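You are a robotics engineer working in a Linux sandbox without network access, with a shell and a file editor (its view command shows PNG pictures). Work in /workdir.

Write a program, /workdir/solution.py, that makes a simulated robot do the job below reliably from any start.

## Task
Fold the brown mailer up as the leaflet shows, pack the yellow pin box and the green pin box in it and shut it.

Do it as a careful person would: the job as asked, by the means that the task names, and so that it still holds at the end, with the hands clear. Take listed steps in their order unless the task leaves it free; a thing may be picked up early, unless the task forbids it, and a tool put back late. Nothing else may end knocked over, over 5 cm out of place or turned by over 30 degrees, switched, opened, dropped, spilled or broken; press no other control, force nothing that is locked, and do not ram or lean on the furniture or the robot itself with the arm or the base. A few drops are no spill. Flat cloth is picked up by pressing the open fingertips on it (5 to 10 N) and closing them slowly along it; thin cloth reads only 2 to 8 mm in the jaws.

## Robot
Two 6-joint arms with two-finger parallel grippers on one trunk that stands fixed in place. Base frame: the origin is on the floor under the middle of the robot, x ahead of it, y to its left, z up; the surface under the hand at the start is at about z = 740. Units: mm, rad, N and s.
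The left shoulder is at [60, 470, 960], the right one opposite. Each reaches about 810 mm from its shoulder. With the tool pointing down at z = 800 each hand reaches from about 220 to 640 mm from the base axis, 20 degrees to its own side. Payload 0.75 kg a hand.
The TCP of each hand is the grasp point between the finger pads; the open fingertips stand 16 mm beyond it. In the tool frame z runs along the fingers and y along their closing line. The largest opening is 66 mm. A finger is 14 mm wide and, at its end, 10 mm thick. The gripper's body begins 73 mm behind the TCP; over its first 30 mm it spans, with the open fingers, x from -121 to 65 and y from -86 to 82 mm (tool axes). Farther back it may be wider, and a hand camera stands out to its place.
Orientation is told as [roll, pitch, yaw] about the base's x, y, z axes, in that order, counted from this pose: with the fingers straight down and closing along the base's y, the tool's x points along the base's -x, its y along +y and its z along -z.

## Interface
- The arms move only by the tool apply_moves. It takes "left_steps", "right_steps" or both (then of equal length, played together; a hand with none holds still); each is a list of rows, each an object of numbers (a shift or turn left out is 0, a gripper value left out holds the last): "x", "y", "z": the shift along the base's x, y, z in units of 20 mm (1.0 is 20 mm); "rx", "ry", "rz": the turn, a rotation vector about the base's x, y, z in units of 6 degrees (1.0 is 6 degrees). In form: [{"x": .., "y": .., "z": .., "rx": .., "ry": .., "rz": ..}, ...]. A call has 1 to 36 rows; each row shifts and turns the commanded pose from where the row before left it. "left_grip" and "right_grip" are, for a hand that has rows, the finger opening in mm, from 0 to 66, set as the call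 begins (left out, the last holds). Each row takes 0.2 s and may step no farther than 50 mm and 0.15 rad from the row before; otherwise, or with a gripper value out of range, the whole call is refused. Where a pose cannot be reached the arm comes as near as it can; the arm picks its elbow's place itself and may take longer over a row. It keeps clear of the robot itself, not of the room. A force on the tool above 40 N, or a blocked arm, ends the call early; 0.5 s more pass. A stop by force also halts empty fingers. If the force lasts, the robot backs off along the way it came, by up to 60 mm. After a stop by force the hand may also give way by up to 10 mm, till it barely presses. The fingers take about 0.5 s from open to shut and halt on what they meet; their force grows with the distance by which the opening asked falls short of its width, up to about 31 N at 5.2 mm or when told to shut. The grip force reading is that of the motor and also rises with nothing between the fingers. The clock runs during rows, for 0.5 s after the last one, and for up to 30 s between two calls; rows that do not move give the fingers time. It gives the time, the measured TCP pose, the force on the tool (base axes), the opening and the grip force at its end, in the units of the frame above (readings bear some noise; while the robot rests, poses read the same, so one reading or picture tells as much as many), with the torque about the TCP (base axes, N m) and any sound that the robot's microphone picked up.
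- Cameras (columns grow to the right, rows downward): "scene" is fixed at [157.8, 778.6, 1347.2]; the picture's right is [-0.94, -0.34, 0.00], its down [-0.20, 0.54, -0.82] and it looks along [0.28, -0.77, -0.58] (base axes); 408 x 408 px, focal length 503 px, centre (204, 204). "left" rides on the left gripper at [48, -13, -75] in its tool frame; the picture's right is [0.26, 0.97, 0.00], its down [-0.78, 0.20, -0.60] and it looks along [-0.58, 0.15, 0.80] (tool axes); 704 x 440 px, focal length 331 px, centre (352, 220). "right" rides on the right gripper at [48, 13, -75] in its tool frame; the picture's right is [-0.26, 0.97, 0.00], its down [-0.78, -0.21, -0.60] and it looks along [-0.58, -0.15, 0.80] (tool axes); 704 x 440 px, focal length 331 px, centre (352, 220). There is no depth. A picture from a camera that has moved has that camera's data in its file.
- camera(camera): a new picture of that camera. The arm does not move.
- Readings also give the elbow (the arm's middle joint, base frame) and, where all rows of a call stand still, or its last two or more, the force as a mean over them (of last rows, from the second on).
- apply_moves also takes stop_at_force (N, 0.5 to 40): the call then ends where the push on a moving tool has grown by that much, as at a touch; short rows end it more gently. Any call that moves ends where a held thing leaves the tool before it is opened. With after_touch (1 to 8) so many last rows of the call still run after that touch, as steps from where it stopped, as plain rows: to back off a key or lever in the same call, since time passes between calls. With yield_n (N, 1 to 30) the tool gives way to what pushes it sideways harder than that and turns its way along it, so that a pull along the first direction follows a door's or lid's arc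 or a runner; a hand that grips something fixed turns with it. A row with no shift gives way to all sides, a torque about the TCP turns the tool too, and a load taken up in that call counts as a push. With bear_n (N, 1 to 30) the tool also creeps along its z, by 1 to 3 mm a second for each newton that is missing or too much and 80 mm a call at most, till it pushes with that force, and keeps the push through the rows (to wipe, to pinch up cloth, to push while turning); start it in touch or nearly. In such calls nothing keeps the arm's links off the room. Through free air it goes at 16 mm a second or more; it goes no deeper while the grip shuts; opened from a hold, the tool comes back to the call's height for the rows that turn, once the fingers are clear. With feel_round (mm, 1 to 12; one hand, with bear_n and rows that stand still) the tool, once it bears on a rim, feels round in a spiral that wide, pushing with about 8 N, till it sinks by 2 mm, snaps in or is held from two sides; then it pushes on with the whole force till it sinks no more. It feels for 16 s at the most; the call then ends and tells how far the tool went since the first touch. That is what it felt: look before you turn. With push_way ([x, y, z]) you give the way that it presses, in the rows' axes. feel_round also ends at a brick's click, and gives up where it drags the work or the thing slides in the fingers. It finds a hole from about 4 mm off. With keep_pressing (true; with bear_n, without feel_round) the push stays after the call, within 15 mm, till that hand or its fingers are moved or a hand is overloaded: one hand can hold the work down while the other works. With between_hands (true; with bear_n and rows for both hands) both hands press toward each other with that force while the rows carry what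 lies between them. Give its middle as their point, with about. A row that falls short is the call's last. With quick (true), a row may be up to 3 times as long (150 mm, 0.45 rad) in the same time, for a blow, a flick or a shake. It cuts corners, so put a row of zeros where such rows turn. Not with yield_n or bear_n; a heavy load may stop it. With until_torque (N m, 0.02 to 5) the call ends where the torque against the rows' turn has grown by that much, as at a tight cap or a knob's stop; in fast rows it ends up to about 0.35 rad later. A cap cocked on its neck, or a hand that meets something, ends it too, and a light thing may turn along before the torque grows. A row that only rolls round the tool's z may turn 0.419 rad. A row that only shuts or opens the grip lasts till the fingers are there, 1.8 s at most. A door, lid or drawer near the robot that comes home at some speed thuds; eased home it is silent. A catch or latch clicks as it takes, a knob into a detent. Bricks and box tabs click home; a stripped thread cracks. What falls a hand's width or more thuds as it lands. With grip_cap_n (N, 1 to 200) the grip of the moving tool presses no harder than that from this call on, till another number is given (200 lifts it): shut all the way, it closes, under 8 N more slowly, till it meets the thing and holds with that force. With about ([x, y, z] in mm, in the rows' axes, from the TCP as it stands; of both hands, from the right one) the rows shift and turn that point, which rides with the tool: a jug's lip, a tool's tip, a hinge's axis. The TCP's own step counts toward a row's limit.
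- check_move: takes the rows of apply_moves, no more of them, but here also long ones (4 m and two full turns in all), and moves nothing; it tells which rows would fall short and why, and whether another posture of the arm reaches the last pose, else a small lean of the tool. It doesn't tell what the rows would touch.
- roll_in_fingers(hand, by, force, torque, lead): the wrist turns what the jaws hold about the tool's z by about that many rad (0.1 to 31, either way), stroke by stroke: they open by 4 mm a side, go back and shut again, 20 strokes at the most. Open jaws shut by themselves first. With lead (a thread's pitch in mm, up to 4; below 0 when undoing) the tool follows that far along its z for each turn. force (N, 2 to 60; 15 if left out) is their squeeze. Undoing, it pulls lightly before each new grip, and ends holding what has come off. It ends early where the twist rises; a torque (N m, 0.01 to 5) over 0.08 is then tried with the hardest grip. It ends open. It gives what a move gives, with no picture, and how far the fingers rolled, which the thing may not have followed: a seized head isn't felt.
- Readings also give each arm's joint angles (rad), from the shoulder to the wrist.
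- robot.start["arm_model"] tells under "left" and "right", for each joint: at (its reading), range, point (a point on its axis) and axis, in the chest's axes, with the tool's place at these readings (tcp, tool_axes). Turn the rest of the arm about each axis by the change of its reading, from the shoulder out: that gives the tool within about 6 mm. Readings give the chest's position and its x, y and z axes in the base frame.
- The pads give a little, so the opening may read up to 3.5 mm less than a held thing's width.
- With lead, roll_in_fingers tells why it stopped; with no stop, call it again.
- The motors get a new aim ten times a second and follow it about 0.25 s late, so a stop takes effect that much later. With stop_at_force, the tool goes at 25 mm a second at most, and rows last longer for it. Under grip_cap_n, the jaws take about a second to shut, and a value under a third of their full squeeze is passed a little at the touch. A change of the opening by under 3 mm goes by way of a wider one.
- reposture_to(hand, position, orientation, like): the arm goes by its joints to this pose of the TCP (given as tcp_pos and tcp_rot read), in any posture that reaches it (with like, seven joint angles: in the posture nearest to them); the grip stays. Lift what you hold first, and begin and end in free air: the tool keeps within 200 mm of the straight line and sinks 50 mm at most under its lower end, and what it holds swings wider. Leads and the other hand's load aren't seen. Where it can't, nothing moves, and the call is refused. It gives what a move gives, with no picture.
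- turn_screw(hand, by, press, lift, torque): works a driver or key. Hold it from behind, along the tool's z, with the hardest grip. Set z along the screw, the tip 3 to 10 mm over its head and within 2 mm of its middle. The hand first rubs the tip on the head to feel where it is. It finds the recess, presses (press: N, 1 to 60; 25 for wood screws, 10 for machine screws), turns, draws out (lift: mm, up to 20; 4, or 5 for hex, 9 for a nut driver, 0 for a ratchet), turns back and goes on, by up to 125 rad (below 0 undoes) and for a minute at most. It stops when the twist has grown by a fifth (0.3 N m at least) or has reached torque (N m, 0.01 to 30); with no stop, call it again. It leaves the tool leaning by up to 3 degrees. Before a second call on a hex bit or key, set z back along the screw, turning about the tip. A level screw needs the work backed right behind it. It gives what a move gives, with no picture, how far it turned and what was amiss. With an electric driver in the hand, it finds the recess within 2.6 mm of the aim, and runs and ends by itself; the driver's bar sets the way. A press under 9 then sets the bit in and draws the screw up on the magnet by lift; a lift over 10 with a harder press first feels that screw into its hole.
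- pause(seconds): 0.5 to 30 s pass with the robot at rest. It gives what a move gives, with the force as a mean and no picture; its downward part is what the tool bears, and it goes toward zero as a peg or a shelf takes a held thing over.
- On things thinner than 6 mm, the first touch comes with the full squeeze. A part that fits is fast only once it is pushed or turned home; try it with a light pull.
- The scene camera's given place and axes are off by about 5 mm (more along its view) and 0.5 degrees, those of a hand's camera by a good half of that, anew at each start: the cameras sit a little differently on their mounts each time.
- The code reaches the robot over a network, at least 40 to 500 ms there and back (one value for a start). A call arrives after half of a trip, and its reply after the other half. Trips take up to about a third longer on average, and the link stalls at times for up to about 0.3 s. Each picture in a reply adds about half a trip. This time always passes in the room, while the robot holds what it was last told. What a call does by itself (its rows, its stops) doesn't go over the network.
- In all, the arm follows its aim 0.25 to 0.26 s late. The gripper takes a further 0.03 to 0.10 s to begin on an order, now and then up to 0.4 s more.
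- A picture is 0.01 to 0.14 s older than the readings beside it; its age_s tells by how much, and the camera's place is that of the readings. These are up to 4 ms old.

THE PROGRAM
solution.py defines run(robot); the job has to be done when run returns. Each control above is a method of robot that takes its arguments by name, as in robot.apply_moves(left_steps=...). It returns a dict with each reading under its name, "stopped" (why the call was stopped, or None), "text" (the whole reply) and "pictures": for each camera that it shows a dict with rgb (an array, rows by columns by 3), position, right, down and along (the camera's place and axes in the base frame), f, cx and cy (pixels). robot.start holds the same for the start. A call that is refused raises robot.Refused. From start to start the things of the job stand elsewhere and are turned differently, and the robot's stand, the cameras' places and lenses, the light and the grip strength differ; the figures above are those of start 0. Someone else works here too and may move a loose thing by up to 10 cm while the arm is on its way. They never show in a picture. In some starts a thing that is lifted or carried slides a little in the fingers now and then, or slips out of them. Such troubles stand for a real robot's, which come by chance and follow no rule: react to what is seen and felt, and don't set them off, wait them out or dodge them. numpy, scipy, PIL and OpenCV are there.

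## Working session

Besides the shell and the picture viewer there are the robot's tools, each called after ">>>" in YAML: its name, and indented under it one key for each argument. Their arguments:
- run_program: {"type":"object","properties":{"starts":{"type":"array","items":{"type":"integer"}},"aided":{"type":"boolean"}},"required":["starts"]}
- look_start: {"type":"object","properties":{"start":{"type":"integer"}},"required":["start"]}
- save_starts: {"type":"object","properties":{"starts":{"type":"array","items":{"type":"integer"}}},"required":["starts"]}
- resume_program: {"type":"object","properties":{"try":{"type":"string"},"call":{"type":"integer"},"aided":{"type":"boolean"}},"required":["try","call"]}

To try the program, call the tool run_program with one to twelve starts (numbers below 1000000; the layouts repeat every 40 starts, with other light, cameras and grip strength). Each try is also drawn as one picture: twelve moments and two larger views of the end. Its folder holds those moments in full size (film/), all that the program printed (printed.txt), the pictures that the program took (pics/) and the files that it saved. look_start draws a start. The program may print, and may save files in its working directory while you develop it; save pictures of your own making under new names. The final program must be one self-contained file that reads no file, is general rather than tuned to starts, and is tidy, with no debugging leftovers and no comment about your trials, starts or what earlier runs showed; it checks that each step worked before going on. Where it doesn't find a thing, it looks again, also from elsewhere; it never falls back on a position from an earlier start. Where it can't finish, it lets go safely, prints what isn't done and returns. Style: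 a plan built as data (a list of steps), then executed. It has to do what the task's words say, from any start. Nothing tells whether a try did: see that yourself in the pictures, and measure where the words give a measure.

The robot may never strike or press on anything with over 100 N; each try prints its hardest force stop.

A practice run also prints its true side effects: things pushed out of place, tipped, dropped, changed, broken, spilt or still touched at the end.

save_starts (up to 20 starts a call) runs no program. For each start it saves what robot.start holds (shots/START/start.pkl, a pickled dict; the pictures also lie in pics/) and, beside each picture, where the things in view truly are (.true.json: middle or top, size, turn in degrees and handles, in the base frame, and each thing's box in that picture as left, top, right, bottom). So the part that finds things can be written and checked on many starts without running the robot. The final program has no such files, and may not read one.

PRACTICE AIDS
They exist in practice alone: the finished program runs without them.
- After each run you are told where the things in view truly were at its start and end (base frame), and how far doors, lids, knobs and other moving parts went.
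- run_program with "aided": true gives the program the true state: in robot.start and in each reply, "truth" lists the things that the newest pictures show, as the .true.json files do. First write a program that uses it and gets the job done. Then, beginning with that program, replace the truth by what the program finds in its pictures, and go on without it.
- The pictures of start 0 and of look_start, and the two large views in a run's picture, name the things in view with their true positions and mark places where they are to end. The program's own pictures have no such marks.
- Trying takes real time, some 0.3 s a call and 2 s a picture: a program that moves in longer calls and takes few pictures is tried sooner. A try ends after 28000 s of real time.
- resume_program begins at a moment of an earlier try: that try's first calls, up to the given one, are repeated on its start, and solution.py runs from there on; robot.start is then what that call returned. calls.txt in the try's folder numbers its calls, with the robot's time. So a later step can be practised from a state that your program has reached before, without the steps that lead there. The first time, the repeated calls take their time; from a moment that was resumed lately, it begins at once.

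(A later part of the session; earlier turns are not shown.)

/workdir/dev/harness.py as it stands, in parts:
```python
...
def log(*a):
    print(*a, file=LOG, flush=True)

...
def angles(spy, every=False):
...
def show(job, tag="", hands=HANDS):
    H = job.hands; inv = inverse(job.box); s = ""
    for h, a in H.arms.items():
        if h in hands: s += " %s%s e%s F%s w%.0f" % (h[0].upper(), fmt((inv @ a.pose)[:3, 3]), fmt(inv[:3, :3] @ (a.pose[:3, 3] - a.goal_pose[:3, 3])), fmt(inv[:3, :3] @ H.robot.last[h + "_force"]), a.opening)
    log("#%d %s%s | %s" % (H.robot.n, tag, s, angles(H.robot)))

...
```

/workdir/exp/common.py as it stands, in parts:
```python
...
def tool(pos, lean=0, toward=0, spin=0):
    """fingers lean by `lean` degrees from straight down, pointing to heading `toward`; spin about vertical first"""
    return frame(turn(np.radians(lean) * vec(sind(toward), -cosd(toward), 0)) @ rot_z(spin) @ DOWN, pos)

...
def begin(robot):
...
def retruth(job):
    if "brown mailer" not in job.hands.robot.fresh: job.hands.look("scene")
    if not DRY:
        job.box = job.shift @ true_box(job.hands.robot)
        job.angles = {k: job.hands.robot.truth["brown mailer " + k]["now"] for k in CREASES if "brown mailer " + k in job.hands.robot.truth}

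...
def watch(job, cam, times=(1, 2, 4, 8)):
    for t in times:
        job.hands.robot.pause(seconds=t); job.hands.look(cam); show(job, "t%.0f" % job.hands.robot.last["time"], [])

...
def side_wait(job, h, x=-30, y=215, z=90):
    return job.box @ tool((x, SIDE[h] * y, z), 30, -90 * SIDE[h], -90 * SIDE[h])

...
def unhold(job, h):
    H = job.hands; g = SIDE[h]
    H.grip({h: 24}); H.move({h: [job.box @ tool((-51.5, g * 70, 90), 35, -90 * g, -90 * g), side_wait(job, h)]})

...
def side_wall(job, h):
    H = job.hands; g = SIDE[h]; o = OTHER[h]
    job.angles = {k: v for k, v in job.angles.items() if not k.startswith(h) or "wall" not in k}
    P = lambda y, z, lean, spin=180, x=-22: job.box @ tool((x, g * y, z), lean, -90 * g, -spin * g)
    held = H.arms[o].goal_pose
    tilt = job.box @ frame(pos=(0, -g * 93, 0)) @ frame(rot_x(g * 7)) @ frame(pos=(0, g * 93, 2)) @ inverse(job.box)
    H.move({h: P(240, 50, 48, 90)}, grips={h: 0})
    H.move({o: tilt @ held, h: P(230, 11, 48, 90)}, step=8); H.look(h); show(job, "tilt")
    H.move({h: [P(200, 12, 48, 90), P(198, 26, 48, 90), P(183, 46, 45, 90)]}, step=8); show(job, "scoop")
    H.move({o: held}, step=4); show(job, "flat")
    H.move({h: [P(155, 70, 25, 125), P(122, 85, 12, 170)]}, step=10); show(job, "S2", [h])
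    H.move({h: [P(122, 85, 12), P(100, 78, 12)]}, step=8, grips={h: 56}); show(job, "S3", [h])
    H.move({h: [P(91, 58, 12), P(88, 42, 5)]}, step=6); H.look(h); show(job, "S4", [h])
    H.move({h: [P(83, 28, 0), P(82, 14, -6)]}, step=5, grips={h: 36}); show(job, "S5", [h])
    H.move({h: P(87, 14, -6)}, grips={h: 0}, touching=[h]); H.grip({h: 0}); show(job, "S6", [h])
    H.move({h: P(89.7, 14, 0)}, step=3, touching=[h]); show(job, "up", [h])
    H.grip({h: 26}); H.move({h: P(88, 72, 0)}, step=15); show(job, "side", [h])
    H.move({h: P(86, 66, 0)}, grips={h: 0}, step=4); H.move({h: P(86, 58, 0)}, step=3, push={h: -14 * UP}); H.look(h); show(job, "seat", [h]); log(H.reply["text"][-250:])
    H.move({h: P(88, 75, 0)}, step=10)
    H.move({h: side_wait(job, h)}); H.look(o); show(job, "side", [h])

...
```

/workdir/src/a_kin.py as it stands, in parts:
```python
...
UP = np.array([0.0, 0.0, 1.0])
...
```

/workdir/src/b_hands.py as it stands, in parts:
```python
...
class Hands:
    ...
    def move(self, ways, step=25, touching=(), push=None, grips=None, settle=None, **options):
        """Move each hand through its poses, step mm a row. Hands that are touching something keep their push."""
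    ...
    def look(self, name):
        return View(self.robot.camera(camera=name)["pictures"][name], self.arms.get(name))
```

```bash
cd /workdir && cat src/c_vision.py src/d_mailer.py dev/harness.py dev/build.py dev/dry.py dev/last.sh dev/sheet.py
```

```text
# ------------------------------------------------------------------ pictures

class View:
    """One picture, with what is needed to project into it."""

    def __init__(self, picture, arm=None):
        self.rgb = np.asarray(picture["rgb"])
        self.focal = picture["f"]
        self.centre = vec(picture["cx"] - 0.5, picture["cy"] - 0.5)
        axes = np.stack([picture["right"], picture["down"], picture["along"]], 1)
        self.given = frame(orthonormal(axes), picture["position"])
        self.arm = arm
        if arm:
            self.q, self.opening = arm.q.copy(), arm.opening
            self.on_tool = inverse(arm.read_pose) @ self.given
        smooth = cv2.GaussianBlur(self.rgb.astype(np.float32), (0, 0), 0.7)
        self.light = smooth.mean(2)
        self.warm = smooth[..., 0] - smooth[..., 2]

    @property
    def pose(self):
        """The camera's pose by the calibration as it stands."""
        if not self.arm:
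            return self.given
        return self.arm.forward(self.q + self.arm.offset)[0] @ self.on_tool @ self.arm.mount

    def project(self, points):
        """Pixels of points given in the camera's frame."""
        return points[..., :2] / np.maximum(points[..., 2:], 1.0) * self.focal + self.centre

    def sample(self, image, pixels, outside=np.nan, order=1):
        return ndimage.map_coordinates(image, [pixels[..., 1], pixels[..., 0]], order=order, cval=outside)

    def own_fingers(self):
        """Mask of the pixels that the camera's own hand may cover."""
        mask = np.zeros(self.light.shape, np.uint8)
        to_camera = inverse(self.on_tool @ self.arm.mount)
        for side in (1, -1):
            pixels = self.project(apply(to_camera, finger_corners(side, self.opening, 58)))
            cv2.fillConvexPoly(mask, cv2.convexHull(np.clip(pixels, -5000, 5000).astype(np.int32)), 1)
        return cv2.dilate(mask, np.ones((21, 21), np.uint8)).astype(np.float32)


def finger_corners(side, opening, length):
    """Corners of a finger's last stretch, a tapering wedge, in the fingertip frame."""
    return np.array([[x, side * (opening / 2 + y), 1 - s] for s in (0, length)
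                     for x in (-2 - 0.42 * s, 8 + 0.18 * s) for y in (0.138 * s, 1.7 + 0.5 * s)])


def find_edges(view, image, points, along, outward, reach, blocked=None, least=1.5):
    """Look for a fall of the image's value across model edges, given in the camera's frame.

    Returns which samples found one, the pixels found and the edges' normals in the picture.
    """
    pixels = view.project(points)
    tangent = view.project(points + 0.1 * along) - pixels
    normal = np.c_[-tangent[:, 1], tangent[:, 0]] / (np.linalg.norm(tangent, axis=1)[:, None] + 1e-9)
    normal *= np.sign(((view.project(points + 0.1 * outward) - pixels) * normal).sum(1))[:, None]
    span = np.arange(-reach - 2, reach + 2.01, 0.5)
    line = pixels[:, None] + normal[:, None] * span[None, :, None]
    fall = -ndimage.gaussian_filter1d(view.sample(image, line), 2, axis=1, order=1, mode="nearest", truncate=2.5)
    if blocked is not None:
        fall[view.sample(blocked, line, 1, 0) > 0] = np.nan
    rows, middle = np.arange(len(points)), len(span) // 2
    best = np.nan_to_num(fall[:, 3:-3], nan=-1e9).argmax(1) + 3
    before, peak, after = fall[rows, best - 1], fall[rows, best], fall[rows, best + 1]
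    seen = np.isfinite(fall[:, middle]) & (points[:, 2] > 15)
    found = seen & (peak > least) & (peak >= before) & (peak >= after)
    shift = span[best] + np.nan_to_num(0.25 * (before - after) / np.minimum(before - 2 * peak + after, -1e-6))
    return seen, found, pixels + normal * shift[:, None], normal


def edge_terms(view, points, targets, normal):
    """Pixel errors of edge points, and how they change with a small move of the camera in its own frame."""
    error = ((targets - view.project(points)) * normal).sum(1)
    depth = np.maximum(points[:, 2:], 1.0)
    pull = view.focal / depth * np.c_[normal, -(normal * points[:, :2]).sum(1, keepdims=True) / depth]
    return error, np.c_[-pull, np.cross(pull, points)]


def nudged(pose, step):
    return pose @ frame(turn(step[3:]), step[:3])


# ------------------------------------------------------------------ the flat blank

CARD = 3.0
# Left half of the blank's outline. The mailer's frame lies on the table under the middle of the base,
# with x toward the lid and y to the left.
HALF_OUTLINE = np.array([
    (-106.3, 10), (-106.3, 89.8), (-104.3, 89.8), (-103, 112), (-88.3, 137.2), (-56, 137.2), (-53, 134), (-53, 93),
    (-51.5, 93), (-51.5, 148.2), (-48.9, 148.2), (-45.8, 208.1), (-8, 208.1), (-8, 210.5), (8, 210.5), (8, 208.1),
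    (45.8, 208.1), (48.9, 148.2), (51.5, 148.2), (51.5, 93), (53, 93), (53, 134), (56, 137.2), (88.3, 137.2),
    (103, 112), (104.3, 89.8), (106.6, 89.8), (106.6, 82.7), (110, 82.7), (111.5, 89), (116.8, 100.7), (129, 112.9),
    (141.5, 122.1), (151.7, 128.1), (184.2, 128.1), (200.1, 82.8), (206, 82.8), (206, 77.5), (236, 77.6),
    (244.8, 75), (251.6, 69), (255.8, 60.4), (255.8, 0)])
OUTLINE = np.vstack([HALF_OUTLINE, (HALF_OUTLINE * [1, -1])[-2::-1]])


def outline_samples():
    """Points on the blank's free edges, with their outward normals."""
    points, normals = [], []
    for a, b in zip(OUTLINE, OUTLINE[1:]):
        length = np.linalg.norm(b - a)
        slit = 50 < abs(a[0]) < 54 and a[0] == b[0]
        if length > 6 and not slit:
            for s in np.arange(2, length - 1.9, 3):
                points.append(a + (b - a) * s / length)
                normals.append([(a[1] - b[1]) / length, (b[0] - a[0]) / length])
    return np.array(points), np.array(normals)


def fit_blank(view, camera, reaches):
    """Refine the camera's pose in the mailer's frame on the flat blank's outline.

    Returns the pose, its information matrix, and how many of the edge samples in view agree with it.
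    """
    flat, normals = outline_samples()
    zero = np.zeros(len(flat))
    blocked = view.own_fingers()
    for reach in reaches:
        facing = ((camera[:2, 3] - flat) * normals).sum(1) > 0
        model = np.c_[flat, np.where(facing, 0, CARD)]
        rot = camera[:3, :3]
        seen, found, targets, normal = find_edges(
            view, view.warm, apply(inverse(camera), model), np.c_[normals[:, 1], -normals[:, 0], zero] @ rot,
            np.c_[normals, zero] @ rot, reach, blocked)
        if found.sum() < 30:
            return camera, np.zeros((6, 6)), 0, seen.sum()
        scale = max(reach / 6, 0.5)
        damping = np.diag([1e-2] * 3 + [1e3] * 3) * (4 * scale ** 2 if reach > 8 else 0.01)
        for _ in range(4):
            error, jac = edge_terms(view, apply(inverse(camera), model[found]), targets[found], normal[found])
            weight = 1 / (1 + (error / scale) ** 2)
            info = jac.T @ (jac * weight[:, None])
            camera = nudged(camera, np.linalg.solve(info + damping, jac.T @ (weight * error)))
    return camera, info / 9, int((abs(error) < 1.2).sum()), seen.sum()


def fit_fingers(views):
    """Where the hand camera is in the fingertip frame, from the fingers' outline: pose and information matrix."""
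    view = views[0]
    light = np.minimum(np.max([v.light for v in views], 0), 110)
    points, along, outward = [], [], []
    for side in (1, -1):
        y = side * view.opening / 2
        for first, way, spots, out in (
                ((-2, y, 1), (1, 0, 0), np.arange(2, 8.1, 0.5), (0, 0, 1)),
                ((-2, y, 1), (-0.42, side * 0.138, -1), np.arange(2, 15), (-1, 0, 0)),
                ((8, y + side * 1.7, 1), (0.176, side * 0.54, -1), np.arange(2, 15), (1, 0, 0))):
            points += [np.add(first, np.multiply(way, s)) for s in spots]
            along += [way] * len(spots)
            outward += [out] * len(spots)
    points, along, outward = np.array(points), np.array(along, float), np.array(outward, float)
    camera = view.on_tool
    for reach in (22, 14, 8, 4, 3):
        rot = camera[:3, :3]
        _, found, targets, normal = find_edges(view, -light, apply(inverse(camera), points), along @ rot,
                                               outward @ rot, reach)
        for _ in range(4):
            error, jac = edge_terms(view, apply(inverse(camera), points[found]), targets[found], normal[found])
            weight = 1 / (1 + (error / max(reach / 4, 0.7)) ** 2)
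            info = jac.T @ (jac * weight[:, None])
            step = np.linalg.solve(info[:3, :3] + 0.01 * np.eye(3), (jac.T @ (weight * error))[:3])
            camera = nudged(camera, np.r_[step, 0, 0, 0])
    good = (abs(error) < 1.5).sum() > 0.7 * len(points)
    return camera, info / 30 * good


def calibrate(arms, blank, sightings, fingers):
    """Solve for both arms' joint offsets and camera mounts and the blank's pose; returns that pose.

    sightings: (view, camera pose in the mailer's frame, information); fingers: per hand, fit_fingers' result.
    """
    spread = np.r_[np.tile(np.r_[0.04, 0.004, 0.004, 0.07, 0.05, 0.07, 2.5, 2.5, 2.5, 0.006, 0.006, 0.006], 2),
                   100, 100, 3, 1]
    x = np.r_[np.zeros(24), 0, 0, 0, 0]
    for k, hand in enumerate(HANDS):
        x[12 * k:12 * k + 12] = np.r_[arms[hand].offset, gap(np.eye(4), arms[hand].mount)]
    floor = np.diag([0.4] * 3 + [0.0015] * 3) ** 2
    for round_ in range(7):
        lhs, rhs = np.diag(spread ** -2), -x / spread ** 2
        place = moved(blank, np.r_[x[24:27], 0, 0, x[27]])
        for k, hand in enumerate(HANDS):
            arms[hand].offset = x[12 * k:12 * k + 6].copy()
            arms[hand].mount = nudged(np.eye(4), x[12 * k + 6:12 * k + 12])
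        for view, camera, info in sightings:
            k = 12 * HANDS.index(view.arm.hand)
            pose, (tip, arm_jac, _) = view.pose, view.arm.forward(view.q + view.arm.offset)
            to_camera = np.kron(np.eye(2), pose[:3, :3].T)
            lever = np.eye(6)
            lever[:3, 3:] = -skew(pose[:3, 3] - tip[:3, 3])
            jac = np.zeros((6, 28))
            jac[:, k:k + 6], jac[:, k + 6:k + 12] = to_camera @ lever @ arm_jac, np.eye(6)
            jac[:, 24:] = -to_camera @ np.c_[np.eye(6)[:, :3], np.r_[np.cross(UP, pose[:3, 3] - place[:3, 3]), UP]]
            error = to_camera @ gap(pose, place @ camera)
            weight = np.linalg.inv(np.linalg.inv(info) + floor)
            if round_ > 2:
                weight /= 1 + error @ weight @ error / 30
            lhs, rhs = lhs + jac.T @ weight @ jac, rhs + jac.T @ weight @ error
        for hand, (view, camera, info) in fingers.items():
            part = slice(12 * HANDS.index(hand) + 6, 12 * HANDS.index(hand) + 12)
            lhs[part, part] += info
            rhs[part] += info @ gap(np.eye(4), inverse(view.on_tool @ arms[hand].mount) @ camera)
        x += np.linalg.solve(lhs, rhs)
    return place


# ------------------------------------------------------------------ the mailer as a jointed model

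def crease_table():
    """Each panel's parent, and a point on its crease and the crease's direction in the flat blank."""
    table = {"front wall": ("base", (-51.5, 0), (0, 1)), "back wall": ("base", (51.5, 0), (0, -1)),
             "lid": ("back wall", (106.3, 0), (0, -1)), "tuck flap": ("lid", (206.1, 0), (0, -1))}
    for hand, side in SIDE.items():
        for name, parent, y in (("front ear", "front wall", 89.8), ("back ear", "back wall", 89.8),
                                ("lid wing", "lid", 82.0), ("outer wall", "base", 93.2),
                                ("wall top", hand + " outer wall", 148.2), ("inner wall", hand + " wall top", 155.2)):
            table[hand + " " + name] = (parent, (0, side * y), (side, 0))
    return table


CREASES = crease_table()


def panel_pose(name, angles):
    """Takes points of the flat blank to where this panel has them, in the mailer's frame."""
    if name == "base":
        return np.eye(4)
    parent, point, axis = CREASES[name]
    rot = turn(np.radians(angles.get(name, 0.0)) * vec(*axis, 0))
    point = vec(*point, CARD / 2)
    return panel_pose(parent, angles) @ frame(rot, point - rot @ point)


def panel_table():
    """Each panel's corners in the flat blank."""
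    def mirrored(half):
        return half + [(x, -y) for x, y in half[::-1]]

    table = {"base": mirrored([(-51.5, 93.2), (51.5, 93.2)]),
             "front wall": mirrored([(-106.3, 89.8), (-51.5, 89.8)]),
             "back wall": mirrored([(51.5, 89.8), (106.3, 89.8)]),
             "lid": mirrored([(106.3, 82), (206.1, 82)]),
             "tuck flap": mirrored([(206.1, 77.5), (236, 77.5), (244.8, 75), (251.6, 69), (255.8, 60.4)])}
    ear = [(53, 89.8), (53, 134), (56, 137.2), (88.3, 137.2), (103, 112), (104.3, 89.8)]
    sided = {"back ear": ear, "front ear": [(-x, y) for x, y in ear[::-1]],
             "lid wing": [(110, 82), (116.8, 100.7), (129, 112.9), (151.7, 128.1), (184.2, 128.1), (200.1, 82)],
             "outer wall": [(-51.5, 93.2), (-51.5, 148.2), (51.5, 148.2), (51.5, 93.2)],
             "wall top": [(-48.9, 148.2), (-48.6, 155.2), (48.6, 155.2), (48.9, 148.2)],
             "inner wall": [(-48.6, 155.2), (-45.8, 208.1), (45.8, 208.1), (48.6, 155.2)]}
    for name, corners in sided.items():
        table["left " + name] = corners
        table["right " + name] = [(x, -y) for x, y in corners[::-1]]
    return {name: np.array(corners, float) for name, corners in table.items()}


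PANELS = panel_table()


# ================================================================== development harness
import pickle, base64, sys, time
np.set_printoptions(precision=1, suppress=True, linewidth=200)
LOG = open("log.txt", "w")
def log(*a):
    print(*a, file=LOG, flush=True)

class Spy:
    def __init__(self, robot, n=0):
        self.r, self.n, self.start, self.Refused = robot, n, robot.start, robot.Refused
        self.truth = {t["name"]: t for t in robot.start.get("truth", [])}
        self.fresh = set(self.truth)
        self.last = robot.start
    def __getattr__(self, name):
        f = getattr(self.r, name)
        def call(**kw):
            self.n += 1
            r = f(**kw)
            self.last = {**self.last, **r}
            for k in r:
                if k not in self.start and k not in ('pictures', 'stopped', 'text', 'truth') and 'joints allow' not in k and 'stops so far' not in k and 'mean' not in k: log('#%d KEY' % self.n, k, str(r[k])[:90])
            if r.get('stopped'): log('#%d STOP' % self.n, r['stopped'])
            new = {t["name"]: t for t in r.get("truth", [])}
            self.truth.update(new); self.fresh = set(new)
            return r
        return call

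SHORT = {"front wall": "F", "back wall": "B", "lid": "L", "tuck flap": "T", "left front ear": "lfe", "right front ear": "rfe",
         "left back ear": "lbe", "right back ear": "rbe", "left outer wall": "lo", "left wall top": "lt", "left inner wall": "li",
         "right outer wall": "ro", "right wall top": "rt", "right inner wall": "ri", "left lid wing": "lw", "right lid wing": "rw"}
def angles(spy, every=False):
    out = []
    for k, s in SHORT.items():
        n = "brown mailer " + k
        if n in spy.truth and (every or abs(spy.truth[n]["now"]) > 1):
            out.append("%s%s=%.0f" % ("" if n in spy.fresh else "?", s, spy.truth[n]["now"]))
    m = spy.truth.get("brown mailer")
    if m: out.append("%sM=%s/%s/%s" % ("" if "brown mailer" in spy.fresh else "?", fmt(m["centre"]), int(m["yaw"]), m["tilt"]))
    return " ".join(out)

def true_blank(truth):
    m = truth["brown mailer"]
    return frame(rot_z((m["yaw"] + 90 + 90) % 180 - 90), [m["centre"][0], m["centre"][1], 740])

def checkpoint(name, job):
    spy = job.hands.robot
    job.hands.robot = None
    reply, job.hands.reply = job.hands.reply, None
    state = dict(job.__dict__); state["hands"] = dict(job.hands.__dict__)
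    state["hands"]["arms"] = {h: a.__dict__ for h, a in job.hands.arms.items()}
    state = {k: v for k, v in state.items() if k not in ("views", "sightings")}
    pickle.dump((spy.n, state, spy.truth), open("ck_%s.pkl" % name, "wb"))
    job.hands.robot, job.hands.reply = spy, reply
    log("== checkpoint", name, "call", spy.n, "time", spy.last["time"])

def restore(robot, cls):
    n, state, truth = pickle.loads(base64.b64decode(RESUME))
    job = cls.__new__(cls); job.__dict__.update(state)
    job.hands = Hands.__new__(Hands); job.hands.__dict__.update(state["hands"])
    job.hands.arms = {}
    for h, d in state["hands"]["arms"].items():
        job.hands.arms[h] = Arm.__new__(Arm); job.hands.arms[h].push = np.zeros(3); job.hands.arms[h].__dict__.update(d)
    for a in job.hands.arms.values(): a.read(robot.start); a.servo_cov[:6, :6] += np.diag(a.aim_doubt) * 20
    job.hands.robot = Spy(robot, n); job.hands.reply = robot.start
    truth.update(job.hands.robot.truth); job.hands.robot.truth = truth
    return job

def fmt(v, d=0):
    return "(" + ",".join("%.*f" % (d, x + 0.) for x in v).replace("-0,", "0,") + ")"

def show(job, tag="", hands=HANDS):
    H = job.hands; inv = inverse(job.box); s = ""
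    for h, a in H.arms.items():
        if h in hands: s += " %s%s e%s F%s w%.0f" % (h[0].upper(), fmt((inv @ a.pose)[:3, 3]), fmt(inv[:3, :3] @ (a.pose[:3, 3] - a.goal_pose[:3, 3])), fmt(inv[:3, :3] @ H.robot.last[h + "_force"]), a.opening)
    log("#%d %s%s | %s" % (H.robot.n, tag, s, angles(H.robot)))

SERVO = []
_read = Arm.read
def read(self, reply):
    _read(self, reply)
    if hasattr(self, "servo"):
        SERVO.append(dict(hand=self.hand, q=self.q.copy(), goal=self.goal.copy(), aim=self.aim.copy(), slip=self.slip.copy(), servo=self.servo.copy(), push=self.push.copy(),
                          wrench=np.r_[reply[self.hand + "_force"], reply[self.hand + "_ft_torque"]], time=reply["time"], stopped=reply.get("stopped")))
        pickle.dump(SERVO, open("servo.pkl", "wb"))
Arm.read = read
# build.py exp/file.py [runs/NNN/ck_x.pkl]
import sys,glob,base64,pickle
src=''.join(open(f).read() for f in sorted(glob.glob('src/*.py')))
if len(sys.argv)>1:
    src+=open('dev/harness.py').read()
    src+='\nRESUME=%r\n'%(base64.b64encode(open(sys.argv[2],'rb').read()).decode() if len(sys.argv)>2 else None)
    if len(sys.argv)>2: print('resume at call',pickle.load(open(sys.argv[2],'rb'))[0])
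    src+=open('exp/common.py').read()+open(sys.argv[1]).read()
compile(src,'solution.py','exec')
open('solution.py','w').write(src)
# dry run of solution.py on an ideal robot: dry.py START
import sys,pickle,os,numpy as np,runpy,traceback
from scipy.spatial.transform import Rotation as Rot
os.makedirs('/tmp/dry',exist_ok=True);st=pickle.load(open(f'/workdir/shots/{sys.argv[1]}/start.pkl','rb'))
import json
st['truth']=[t for c in('scene','left','right') for t in json.load(open(f'/workdir/shots/{sys.argv[1]}/pics/000_{c}.true.json'))['things']]
os.chdir('/tmp/dry');G=runpy.run_path('/workdir/solution.py');G=G['run'].__globals__
cur={}
orig=G['Arm'].rows_for
def rows_for(self,path):
    cur[self.hand]=(self,path);return orig(self,path)
G['Arm'].rows_for=rows_for
G['Arm'].learn=lambda s,b:None
sys.path.insert(0,'/workdir/dev');import shape
from scipy.spatial import cKDTree
NOW={};W={}
def cloud(a,q,w):
    T,J,pts=a.forward(q+a.offset);B=G['apply'](T,shape.body(a.hand));F=G['apply'](T,shape.fingers(w))
    ring=np.array([[np.cos(t),np.sin(t)] for t in np.arange(0,6.28,.5)]);ax=G["unit"](pts[3]-pts[4]);u=np.cross(ax,[0,0,1]);u/=np.linalg.norm(u);v=np.cross(ax,u)
    A=np.vstack([pts[4]+ax*s+32*ring@np.array([u,v]) for s in range(0,280,12)])
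    return F,np.vstack([B,A])
def check(n,k,last):
    worst={}
    for i in range(max(len(cur[h][1]) for h in('left','right') if h+'_steps' in k)):
        for h in('left','right'):
            if h+'_steps' in k: NOW[h]=cloud(cur[h][0],cur[h][1][i],k.get(h+'_grip',last[h+'_grip_width']))
        for h in NOW:
            P=np.vstack(NOW[h])
            for name,d in(('shelf',np.maximum(P[:,0]-188,np.maximum(P[:,2]-838,792-P[:,2])).min()),('table',NOW[h][1][:,2].min()-740-5)):
                worst[h+' '+name]=min(worst.get(h+' '+name,99),d)
        job=G.get('JOB')
        if job is not None and hasattr(job,'angles'):
            for h in NOW:
                if h+'_steps' in k:
                    P=G['apply'](G['inverse'](job.box),np.vstack(NOW[h]))
                    for kk,nn in shape.LONG.items():
                        if G['panel_pose'](nn,job.angles)[2,2]<.99 or G['panel_pose'](nn,job.angles)[2,3]>9:
                            worst[h[0]+':'+kk]=min(worst.get(h[0]+':'+kk,99),shape.panel_dist(G,P,nn,job.angles).min()-3)
        if len(NOW)==2: worst['hands']=min(worst.get('hands',99),cKDTree(np.vstack(NOW['left'])).query(np.vstack(NOW['right']),distance_upper_bound=40)[0].min()-12)
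    bad={k:round(v) for k,v in worst.items() if v<0}
    if bad:
        f=[x for x in traceback.extract_stack() if x.filename.endswith('solution.py')];key=[(x.line[:70]) for x in f if x.name not in('move','play','_send','call','grip')][-1];W.setdefault(key,{}).update({k:min(v,W.get(key,{}).get(k,0)) for k,v in bad.items()})
class R:
    class Refused(Exception):pass
    start=st;last={k:v for k,v in st.items() if k!='pictures'};rows=0
    def apply_moves(s,**k):
        r=dict(s.last)
        if any(k.get(h+'_steps')==[{'x':0.0}] for h in('left','right')):
            r.update({h+'_grip_width':k[h+'_grip'] for h in('left','right') if h+'_grip' in k});r['time']+=1;r['text']='';s.last=r;return r
        check(0,k,r)
        for h in('left','right'):
            if h+'_steps' in k:
                a,p=cur[h];T=a.forward(p[-1])[0]@G['frame'](pos=-G['TIP']);n=len(p);assert 0<n<=36
                r[h+'_tcp_pos']=list(T[:3,3]);r[h+'_tcp_rot']=list(Rot.from_matrix(T[:3,:3]@G['DOWN']).as_euler('xyz'))
                r[h+'_joint angles']=list(np.insert(p[-1],2,0));r[h+'_grip_width']=k.get(h+'_grip',r[h+'_grip_width'])
        r['time']+=.2*n+.7;r['text']='';s.last=r;return r
    def camera(s,camera): return {'pictures':st['pictures']}
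    def pause(s,seconds): return s.last
if G.get('RESUME'):
    import base64
    state=pickle.loads(base64.b64decode(G['RESUME']))[1]
    for h,d in state['hands']['arms'].items():
        T=d['read_pose']@G['frame'](pos=-G['TIP'])
        R.last[h+'_tcp_pos']=list(T[:3,3]);R.last[h+'_tcp_rot']=list(Rot.from_matrix(T[:3,:3]@G['DOWN']).as_euler('xyz'));R.last[h+'_joint angles']=list(np.insert(d['q'],2,0));R.last[h+'_grip_width']=d['opening']
r=R()
try: G['run'](r);print('dry ok, time',round(r.last['time']))
except BaseException: print(traceback.format_exc()[-900:]);os.system('tail -2 log.txt')
for k,v in W.items(): print('WARN',v,k)
R=$(ls -d runs/* | tail -1); cat $R/log.txt
[ -n "$1" ] && python dev/sheet.py dev/s.png ${2:-3} $1 1 $(ls $R/pics/*.png | grep -v 000_ | tail -${3:-12})
import sys,glob,cv2,numpy as np,os
# sheet.py out cols scale rot files...
out,cols,sc,rot=sys.argv[1],int(sys.argv[2]),float(sys.argv[3]),int(sys.argv[4])
ims=[]
for f in sys.argv[5:]:
    im=cv2.imread(f)
    if rot and im.shape[1]==704: im=im[::-1,::-1].copy()
    im=cv2.resize(im,None,fx=sc,fy=sc,interpolation=cv2.INTER_AREA if sc<1 else cv2.INTER_CUBIC)
    cv2.putText(im,os.path.basename(f)[:-4],(5,18),0,0.55,(0,255,255),2)
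    ims.append(im)
H=max(i.shape[0] for i in ims);W=max(i.shape[1] for i in ims)
rows=(len(ims)+cols-1)//cols
S=np.zeros((rows*H,cols*W,3),np.uint8)
for k,i in enumerate(ims): S[k//cols*H:k//cols*H+i.shape[0],k%cols*W:k%cols*W+i.shape[1]]=i
cv2.imwrite(out,S)
```

```bash
cd /workdir && cat dev/pre.py dev/geo.py dev/flap.py exp/e14.py exp/e12.py exp/e10.py exp/e7.py; cat runs/050*/log.txt | grep -v KEY | head -60; ls runs
```

```text
import sys,pickle,glob
sys.path.insert(0,'dev');import shape
exec(''.join(open(f).read() for f in sorted(glob.glob('src/*.py'))));exec(open('exp/common.py').read().split('class Job')[0])
np.set_printoptions(precision=2,suppress=True,linewidth=200)
st=pickle.load(open('shots/38/start.pkl','rb'));A={h:Arm(st,h) for h in HANDS}
ang=shape.ang
def clear(*a,**k): return shape.clear(globals(),*a,**k)
def chain(h,box,poses,seed=None):
    """follow poses (mailer frame) from home; list of joint vectors or None"""
    a=A[h];q=a.home.copy() if seed is None else seed;last=a.forward(q)[0];out=[]
    for T in poses:
        g=gap(last,box@T);n=int(max(np.linalg.norm(g[:3])/30,np.linalg.norm(g[3:])/.12))+1;r=q
        for s in np.arange(1,n+1)/n:
            r2=a.solve(moved(last,g*s),r)
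            if r2 is None or abs(r2-r).max()>.7: r=None;break
            r=r2
        out.append(r)
        if r is not None: q,last=r,box@T
    return out
def margin(h,q):
    if q is None: return 'X'
    m=np.minimum(q-Arm.LOWER,Arm.UPPER-q);j=m.argmin();return 'j%d:%.2f'%(j,m[j])
def BOX(x,y,hd=0): return frame(rot_z(hd),(x,y,740))
PAD=np.array([[x,y,0] for x in(-7,7) for y in(-9.5,9.5)])
def touch(name,angles,spot,R,off=0,side=-1):
    T=panel_pose(name,angles);n=-side*T[:3,2];c=PAD@R.T;k=(c@n).argmax()
    return frame(R,apply(T,(*spot,1.5+side*(1.5+off)))-c[k])
def mind(h,T,w,angles,names):
    P=np.vstack([apply(T,shape.fingers(w)),apply(T,shape.body(h))]);G=globals()
    return {k:shape.panel_dist(G,P,shape.LONG[k],angles).min() for k in names}
def tablegap(h,T): return apply(T,shape.body(h))[:,2].min()
import pickle,json,numpy as np,cv2,collections
D=collections.defaultdict(lambda: collections.defaultdict(list))
for i in range(40):
    T={}
    for c in ['scene','left','right']:
        for t in json.load(open(f'shots/{i}/pics/000_{c}.true.json'))['things']: T[t['name']]=t
    m=T['brown mailer']; c=np.array(m['centre'])
    # yaw from wall pivots
    a=np.radians(m['yaw']+90)
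    if 'brown mailer lid' in T:
        d=np.array(T['brown mailer lid']['centre'])-c; a=np.arctan2(d[1],d[0])
    R=np.array([[np.cos(a),np.sin(a),0],[-np.sin(a),np.cos(a),0],[0,0,1]])
    for n,t in T.items():
        if not n.startswith('brown'): continue
        for k in ['centre','pivot','top']:
            if k in t: D[n][k].append(R@(np.array(t[k])-c))
        if 'handles' in t: 
            for j,h in enumerate(t['handles']): D[n]['h%d'%j].append(R@(np.array(h)-c))
        if 'axis' in t: D[n]['axis'].append(R@np.array(t['axis'])); D[n]['so'].append(t['shut_open'])
for n in sorted(D):
    print(n, {k:np.round(np.mean(v,0),1).tolist() for k,v in D[n].items()}, len(D[n]['centre']))
# leaflet
s=pickle.load(open('shots/21/start.pkl','rb'))
# quasi-static cross-section of a side flap pushed by the two fingers
import numpy as np,cv2
from scipy.optimize import minimize
L=[55,7,52.9];R=np.radians
def joints(t):
    a=np.cumsum(R(t));return np.vstack([[93.2,1.5],[93.2,1.5]+np.cumsum(np.c_[np.cos(a),np.sin(a)]*np.array(L)[:,None],0)]),a
def finger(c,w,lam,side):
    u=np.array([np.cos(R(lam)),-np.sin(R(lam))]);v=np.array([np.sin(R(lam)),np.cos(R(lam))])
    return np.array([c+u*side*(w/2+y)+v*s for y,s in((0,0),(9.5,0),(9.5,17),(22,50),(26,70),(0,70))])
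def polydist(p,P):
    e=np.roll(P,-1,0)-P;s=np.clip(((p-P)*e).sum(1)/(e*e).sum(1),0,1);d=p-P-s[:,None]*e;n=np.hypot(*d.T);k=n.argmin()
    inside=cv2.pointPolygonTest(P.astype('f4'),(float(p[0]),float(p[1])),False)>0
    return (-n[k] if inside else n[k]),d[k]/max(n[k],1e-9)*(-1 if inside else 1)
def contacts(t,F):
    J,a=joints(t);out=[]
    for f,P in enumerate(F):
        for i in range(3):
            d,n=polydist(J[i+1],P)
            if d<6: out.append((i,L[i],J[i+1],n,d-1.5,f))
            e=np.array([np.cos(a[i]),np.sin(a[i])]);n=np.array([-e[1],e[0]])
            for c in P[:2]:
                s,h=(c-J[i])@e,(c-J[i])@n
                if 0<s<L[i] and -6<h<1: out.append((i,s,J[i]+s*e,n,-h-1.5,f))
    return out
def run(path,mu,err=(0,0),t0=(13,0,0),draw=None):
    t=np.array(t0,float);rest=t.copy();k=1.5;old=None;log=[];path=np.array(path,float)
    for a,b in zip(path,path[1:]):
        n=int(abs(b-a).max()/.8)+1
        for s in np.arange(1,n+1)/n:
            y,z,w,lam=a+(b-a)*s;F=[finger(np.array([y,z])+err,w,lam,g) for g in(-1,1)]
            if old is None: old=F
            N={}
            for it in range(3):
                C=contacts(t,F);J,_=joints(t)
                if it==0: tprev=t.copy()
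                rows=[]
                for i,sv,p,n_,d,f in C:
                    jac=np.array([R(1)*np.array([-(p-J[j])[1],(p-J[j])[0]])*(j<=i) for j in range(3)]).T
                    tg=np.array([-n_[1],n_[0]]);rows.append((n_@jac,d,tg@jac,tg@(jac@(t-tprev)-(F[f][0]-old[f][0]))))
                x=np.zeros(3)
                for _ in range(25):
                    g=k*(t+x-rest)*R(1);Hs=np.eye(3)*k*R(1)*1.0;g+=.03*R(1)*x*50;Hs+=np.eye(3)*1.5*R(1)
                    for j,lim in((0,91),(1,100),(2,100)):
                        if t[j]+x[j]>lim: g[j]+=t[j]+x[j]-lim;Hs[j,j]+=1
                    for nj,d,tj,sl in rows:
                        pen=-(d+nj@x)
                        if pen>0:
                            g-=10*pen*nj;Hs+=10*np.outer(nj,nj);u=sl+tj@x;c=mu*min(10*pen,3)/np.hypot(u,.08);g+=c*u*tj;Hs+=c*np.outer(tj,tj)
                    x-=np.clip(np.linalg.solve(Hs,g),-2,2)*.6
                t=t+x
            lim=np.maximum(20,abs(t)/2);rest=np.clip(rest,t-lim,t+lim);old=F
        log.append(t.round())
        if draw is not None:
            im=np.full((300,420,3),255,'u1');px=lambda P:(np.c_[(P[:,0]-10)*2,290-P[:,1]*2]).astype('i4')
            cv2.polylines(im,[px(np.vstack([[0,1.5],joints(t)[0]]))],False,(30,90,160),5)
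            for P in F: cv2.polylines(im,[px(P)],True,(0,0,0),1)
            draw.append(im)
    return log
def main(robot):
    job, H = begin(robot)
    retruth(job); show(job); up(job, "right", 20)
    top_up(job, "right"); side_wall(job, "right"); unhold(job, "left"); show(job); retruth(job); checkpoint("side", job)
    H.move({"right": side_wait(job, "right", y=150, z=120)})
    hold_front(job, "right"); retruth(job)
    side_wall(job, "left"); unhold(job, "right"); H.look("scene"); show(job); retruth(job); checkpoint("sides", job)
def main(robot):
    job, H = begin(robot)
    retruth(job); leave(job, "left"); up(job, "right", 20)
    H.move({"left": side_wait(job, "left"), "right": job.box @ tool((-70, -60, 110), 20, 90, 0)}); H.move({"right": side_wait(job, "right")}); retruth(job); show(job)
    hold_back(job, "right"); retruth(job)
    ear(job, "left", 1); off_ear(job, "right", 1); ear(job, "right", 1); off_ear(job, "left", 1); off_ear(job, "right", 1)
    H.move({"right": side_wait(job, "right", y=150, z=110)}); retruth(job)
    hold_front(job, "right"); retruth(job); ear(job, "left", -1); off_ear(job, "left", -1); unhold(job, "right")
    H.move({"left": side_wait(job, "left", y=150, z=110)}); retruth(job)
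    hold_front(job, "left"); retruth(job); ear(job, "right", -1); off_ear(job, "right", -1)
    H.move({"right": side_wait(job, "right")}); retruth(job); checkpoint("ears", job)
    side_wall(job, "right"); checkpoint("side", job)
def main(robot):
    job, H = begin(robot)
    retruth(job); up(job, "left", 30); press(job, "left", 17, 84, 4, 52, 24, z=25); retruth(job)
    H.move({"right": [job.box @ tool((-105, -170, 80), 0, 0, -45), job.box @ tool((-115, 25, 45), 0, 0, -90)]})
    pry(job, "right", (-106.3, 52), (1, 0), 54.8, spin=-90, force=9, top=44); retruth(job); checkpoint("pried", job)
    if now(job, "front wall") > 8: fold_front2(job, y=24, hold=(1, 6, 10, 15)); checkpoint("front", job)
def main(robot):
    job, H = begin(robot)
    H.look("left"); show(job); watch(job, "left", (4, 8)); retruth(job)
    def behind(a, off=0, y=-76):
        lean, toward = np.interp(a, (64, 110, 155), (61, 58, 50)), np.interp(a, (64, 110, 155), (121, 121, 112))
        r = np.interp(a, (50, 120, 155), (50, 45, 45))
        return job.box @ touch("back wall", {"back wall": a}, (51.5 + r, y), rot(lean, toward, toward), off)
    a0 = now(job, "back wall") if not DRY else 75
    H.move({"right": behind(a0, 14, -160)}, grips={"right": 0}); H.move({"right": behind(a0, 8)}, step=10)
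    F = lambda a, k=1: k * .058 * a * job.box[:3, :3] @ vec(-sind(a), 0, cosd(a))
    for part in ((a0, 95, 110, 125, 135),):
        H.move({"right": [behind(a) for a in part]}, step=6, push={"right": F(part[-1])}); show(job, "a%d" % part[-1])
    push = insist(job, "right", behind(135), F(135), tol=3)
    H.look("left"); H.look("scene")
    leave(job, "left"); H.look("left"); show(job)
    H.move({"right": [behind(a) for a in (150, 162)]}, step=4, push={"right": push}); show(job, "162")
    insist(job, "right", behind(162), push)
    watch(job, "left", (1, 6))
    H.move({"right": [behind(a) for a in (130, 110, 90)] + [behind(80, 8), behind(80, 20, -160)]}, step=10, touching=HANDS); H.look("left"); show(job)
    watch(job, "left", (1, 2, 4, 8, 16))
    retruth(job); checkpoint("back", job)
#194  L(-53,45,40) e(2,-2,2) F(2,-2,-2) w2 R(-30,-216,89) e(1,0,-1) F(-2,0,-9) w44 | F=89 B=80 lfe=90 rfe=90 lbe=103 ?rbe=100 ?rw=2 M=(446,0,743)/-85/1
#197 topup R(54,-107,114) e(4,-1,1) F(23,6,-7) w0 | F=88 B=93 L=2 lfe=90 rfe=90 lbe=103 rbe=100 rw=6 M=(446,-1,743)/-85/1
#200 topped R(19,-187,112) e(-1,3,-1) F(18,3,-7) w0 | F=88 B=87 L=2 lfe=90 ?rfe=90 lbe=103 rbe=100 rw=4 M=(446,-1,743)/-85/2
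#203 tilt L(-55,52,47) e(-1,0,2) F(10,-11,-8) w2 R(-24,-232,10) e(-2,-2,-1) F(-12,-4,9) w0 | F=88 B=86 L=1 lfe=90 rfe=90 lbe=103 ?rbe=100 lo=6 ?rw=4 M=(443,3,755)/-84/7
#204 scoop L(-55,53,48) e(0,1,2) F(8,-7,-7) w2 R(-21,-183,46) e(1,0,-0) F(0,-2,-8) w0 | F=88 B=86 L=1 lfe=90 rfe=90 lbe=103 ?rbe=100 lo=6 ro=11 ri=5 ?rw=4 M=(444,4,755)/-84/7
#205 flat L(-54,47,39) e(1,0,1) F(-10,10,6) w2 R(-21,-183,46) e(1,0,0) F(1,0,-11) w0 | F=90 B=86 L=1 lfe=90 rfe=90 lbe=103 ?rbe=100 ro=26 ri=7 rw=4 M=(444,2,742)/-84/0
#206 S2 R(-21,-125,85) e(1,-3,-0) F(-15,-13,1) w0 | F=91 B=86 L=1 lfe=90 rfe=90 lbe=103 ?rbe=100 ro=72 ri=6 rw=4 M=(443,1,742)/-85/1
#207 S3 R(-20,-106,77) e(2,-6,-1) F(-16,-16,1) w55 | F=90 B=86 L=1 lfe=90 rfe=95 lbe=103 ?rbe=100 ro=91 ri=13 rw=4 M=(444,1,742)/-84/0
#209 S4 R(-21,-88,47) e(1,0,5) F(-16,-14,6) w56 | F=90 B=86 L=1 lfe=90 rfe=95 lbe=103 ?rbe=100 ro=91 rt=91 ri=14 rw=4 M=(444,1,741)/-84/0
#210 S5 R(-21,-80,17) e(1,2,3) F(-17,-18,6) w36 | F=90 B=86 L=1 lfe=90 rfe=90 lbe=103 ?rbe=100 ro=90 rt=98 ri=53 rw=4 M=(444,1,741)/-84/0
#212 S6 R(-18,-90,17) e(4,-3,3) F(18,14,-3) w12 | F=90 B=87 L=1 lfe=90 rfe=90 lbe=103 ?rbe=100 ro=90 rt=69 ri=111 rw=4 M=(446,2,742)/-84/0
#213 rock R(-20,-89,18) e(2,1,4) F(17,17,-5) w10 | F=90 B=87 L=1 lfe=90 rfe=90 lbe=103 ?rbe=100 ro=90 rt=67 ri=112 rw=4 M=(444,1,742)/-84/0
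[]
#214 rock R(-20,-91,17) e(2,-1,3) F(-15,-20,6) w12 | F=90 B=87 L=1 lfe=90 rfe=90 lbe=103 ?rbe=100 ro=90 rt=79 ri=102 rw=4 M=(444,1,742)/-84/0
[]
#215 rock R(-20,-90,17) e(2,0,3) F(19,17,-4) w9 | F=90 B=87 L=1 lfe=90 rfe=90 lbe=103 ?rbe=100 ro=90 rt=71 ri=109 rw=4 M=(444,1,742)/-84/0
[]
#219 side R(-22,-88,77) e(0,2,2) F(-1,-3,-8) w26 | F=90 B=87 L=1 lfe=90 rfe=90 lbe=103 ?rbe=100 ro=90 rt=70 ri=109 rw=4 M=(444,1,741)/-84/0
#221 side R(-31,-215,87) e(-1,0,-3) F(16,5,-6) w26 | F=90 B=87 L=1 lfe=90 rfe=90 lbe=103 ?rbe=100 ?ro=90 rt=70 ?ri=109 rw=4 M=(444,0,741)/-84/0
== checkpoint side call 221 time 425.6
002_start1
004_start0
005_start0
006_start11
006_start38
007_start38
008_start11
008_start38
009_start38
010_start38
011_start38
012_start38
013_start38
014_start38
015_start38
016_start38
017_start38
018_start38
019_start38
020_start38
021_start38
022_start38
023_start38
024_start38
025_start38
026_start38
027_start38
028_start38
029_start38
030_start38
031_start38
032_start38
033_start38
034_start38
035_start38
036_start38
037_start38
038_start38
039_start38
040_start38
041_start38
042_start38
043_start38
044_start38
045_start38
046_start38
047_start38
048_start38
049_start38
050_start38
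051_start38
```

```bash
cd /workdir && cat dev/shape.py; ls runs/050_start38 runs/050_start38/pics | head -60; python - <<'E'
import json
T=json.load(open('shots/38/pics/000_scene.true.json'))
for t in T['things']:
    if 'wall' in t['name'] and 'right' in t['name'] or 'pin' in t['name'] or t['name']=='brown mailer' or 'lid' in t['name'] or 'tuck' in t['name']: print(t)
print([k for k in T if k!='things'])
E
```

```text
# gripper surface points in the fingertip frame (dev only)
import numpy as np
def boxpts(x0,x1,y0,y1,s0,s1,d=6):
    g=np.stack(np.meshgrid(*[np.linspace(a,b,max(2,int(abs(b-a)/d)+1)) for a,b in((x0,x1),(y0,y1),(-s0,-s1))],indexing='ij'),-1)
    m=np.zeros(g.shape[:3],bool);m[[0,-1]]=1;m[:,[0,-1]]=1;m[:,:,[0,-1]]=1
    return g[m]
def fingers(w):
    P=[]
    for s in np.r_[0:20:2,20:90:4]:
        x0=np.interp(s,[0,70,75,89],[-5,-34,-25,-25]);x1=np.interp(s,[0,50,66,75,89],[5,14,27,18,18])
        y0=min(.138*s,8);y1=np.interp(s,[0,22,50,68,89],[1.7,12.5,22,26,26])
        for g in(1,-1): P.append(boxpts(x0,x1,g*(w/2+y0),g*(w/2+y1),s,s,4))
    return np.vstack([np.vstack(P)+[3,0,1]]+[boxpts(-7,7,g*w/2,g*(w/2+9),0,30,3) for g in(1,-1)])
def body(hand):
    g=-1 if hand=='left' else 1
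    return np.vstack([boxpts(-36,22,-86,86,89,120),boxpts(-38,14,-30,30,120,150),boxpts(-122,-65,-27,27,108,155),boxpts(-65,-35,-10,10,128,150),boxpts(20,62,g*13-13,g*13+13,85,110),boxpts(-35,35,-35,35,150,240,10)])+[3,0,1]
def panel_dist(G,P,name,angles):
    q=G['apply'](G['inverse'](G['panel_pose'](name,angles)),P);c=G['PANELS'][name];e=np.roll(c,-1,0)-c
    n=np.c_[-e[:,1],e[:,0]]/np.linalg.norm(e,axis=1)[:,None]
    if ((c.mean(0)-c)*n).sum(1)[0]>0: n=-n
    d=((q[:,None,:2]-c)*n).sum(2).max(1);dz=abs(q[:,2]-1.5)-1.5
    return np.where((d<0)&(dz<0),np.maximum(d,dz),np.hypot(np.maximum(d,0),np.maximum(dz,0)))
LONG={"F":"front wall","B":"back wall","L":"lid","T":"tuck flap"}
for h in('left','right'):
    for k,n in dict(fe='front ear',be='back ear',o='outer wall',t='wall top',i='inner wall',w='lid wing').items(): LONG[h[0]+k]=h+' '+n
def ang(**k): return {LONG[a]:v for a,v in k.items()}
def clear(G,h,T,w,angles,lim=6,skip=()):
    """T in mailer frame; returns panels nearer than lim: name:(fingers, body)"""
    F=G['apply'](T,fingers(w));B=G['apply'](T,body(h));out={}
    for k,n in list(LONG.items())+[('base','base')]:
        if k in skip: continue
        a,b=panel_dist(G,F,n,angles).min(),panel_dist(G,B,n,angles).min()
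        if a<lim: out[k]=round(a)
        if b<lim: out[k+'^']=round(b)
    if min(F[:,2].min()+2,B[:,2].min()-8)<0: out['table']=(round(F[:,2].min()),round(B[:,2].min()))
    return out
runs/050_start38:
calls.txt
ck_side.pkl
film
film.png
log.txt
pics
printed.txt
servo.pkl
solution.py

runs/050_start38/pics:
249_right.json
249_right.png
252_right.json
252_right.png
259_right.json
259_right.png
266_right.json
266_right.png
269_right.json
269_right.png
272_left.json
272_left.png
{'name': 'brown mailer', 'centre': [343.0, 13.0, 741.0], 'size': [186.0, 103.0, 3.0], 'yaw': -92.0, 'tilt': 0, 'foot_top_z': [740.0, 743.0], 'box': [166, 209, 245, 266]}
{'name': 'yellow pin box', 'centre': [388.0, 283.0, 748.0], 'size': [75.0, 48.0, 16.0], 'yaw': -130.0, 'tilt': 0, 'foot_top_z': [740.0, 756.0], 'box': [104, 289, 151, 323]}
{'name': 'green pin box', 'centre': [416.0, -288.0, 748.0], 'size': [75.0, 48.0, 16.0], 'yaw': 139.0, 'tilt': 0, 'foot_top_z': [740.0, 756.0], 'box': [213, 157, 242, 177]}
{'name': 'brown mailer left lid wing', 'centre': [503.0, 110.0, 741.0], 'handles': [[514.0, 128.0, 741.0]], 'moves': 'turns', 'axis': [1.0, -0.03, 0.0], 'pivot': [500.0, 90.0, 741.0], 'now': 0.0, 'shut_open': [90.0, 0.0], 'box': [105, 232, 146, 250]}
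{'name': 'brown mailer right wall top', 'centre': [339.0, -139.0, 741.0], 'moves': 'turns', 'axis': [-1.0, 0.03, 0.0], 'pivot': [339.0, -136.0, 741.0], 'now': -0.0, 'shut_open': [90.0, 0.0], 'box': [216, 197, 249, 206]}
{'name': 'brown mailer right outer wall', 'centre': [340.0, -108.0, 741.0], 'moves': 'turns', 'axis': [-1.0, 0.03, 0.0], 'pivot': [341.0, -81.0, 741.0], 'now': -0.0, 'shut_open': [90.0, 0.0], 'box': [205, 198, 250, 220]}
{'name': 'brown mailer right inner wall', 'centre': [338.0, -169.0, 741.0], 'handles': [[338.0, -189.0, 741.0]], 'moves': 'turns', 'axis': [-1.0, 0.03, 0.0], 'pivot': [339.0, -143.0, 741.0], 'now': -0.0, 'shut_open': [90.0, 0.0], 'box': [217, 187, 249, 205]}
['time_s']
```

```bash
cd /workdir && sed -i "s/and 'mean' not in k: log/and 'mean' not in k and 'taken' not in k: log/" dev/harness.py && sed -i 's/; log(H.reply\["text"\]\[-250:\])//' exp/common.py && cat > exp/e15.py <<'E'
def main(robot):
    job, H = begin(robot)
    retruth(job); show(job); job.angles = {k: v for k, v in job.angles.items() if not k.startswith("right")}
    h = "right"; g = -1
    P = lambda y, z, lean, spin=90, x=-5: job.box @ tool((x, g * y, z), lean, -90 * g, -spin * g)
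    H.move({h: P(100, 90, 25)}, grips={h: 0}); H.move({h: P(89, 68, 25)}, step=8, settle=1.5); H.look(h); show(job, "over", [h])
    for f in (4, 9, 14, 20):
        H.move({h: P(89, 61, 25)}, step=3, push={h: -f * UP}); show(job, "seat%d" % f, [h])
    log(H.reply["text"][-600:])
    H.move({h: P(89, 80, 25)}, step=5); H.look(h); show(job, "off", [h])
    H.move({h: side_wait(job, h)}); unhold(job, "left"); H.look("left"); show(job); watch(job, "left", (3, 10))
E
python dev/build.py exp/e15.py runs/050_start38/ck_side.pkl && python dev/dry.py 38
```

```text
resume at call 221
dry ok, time 16
```

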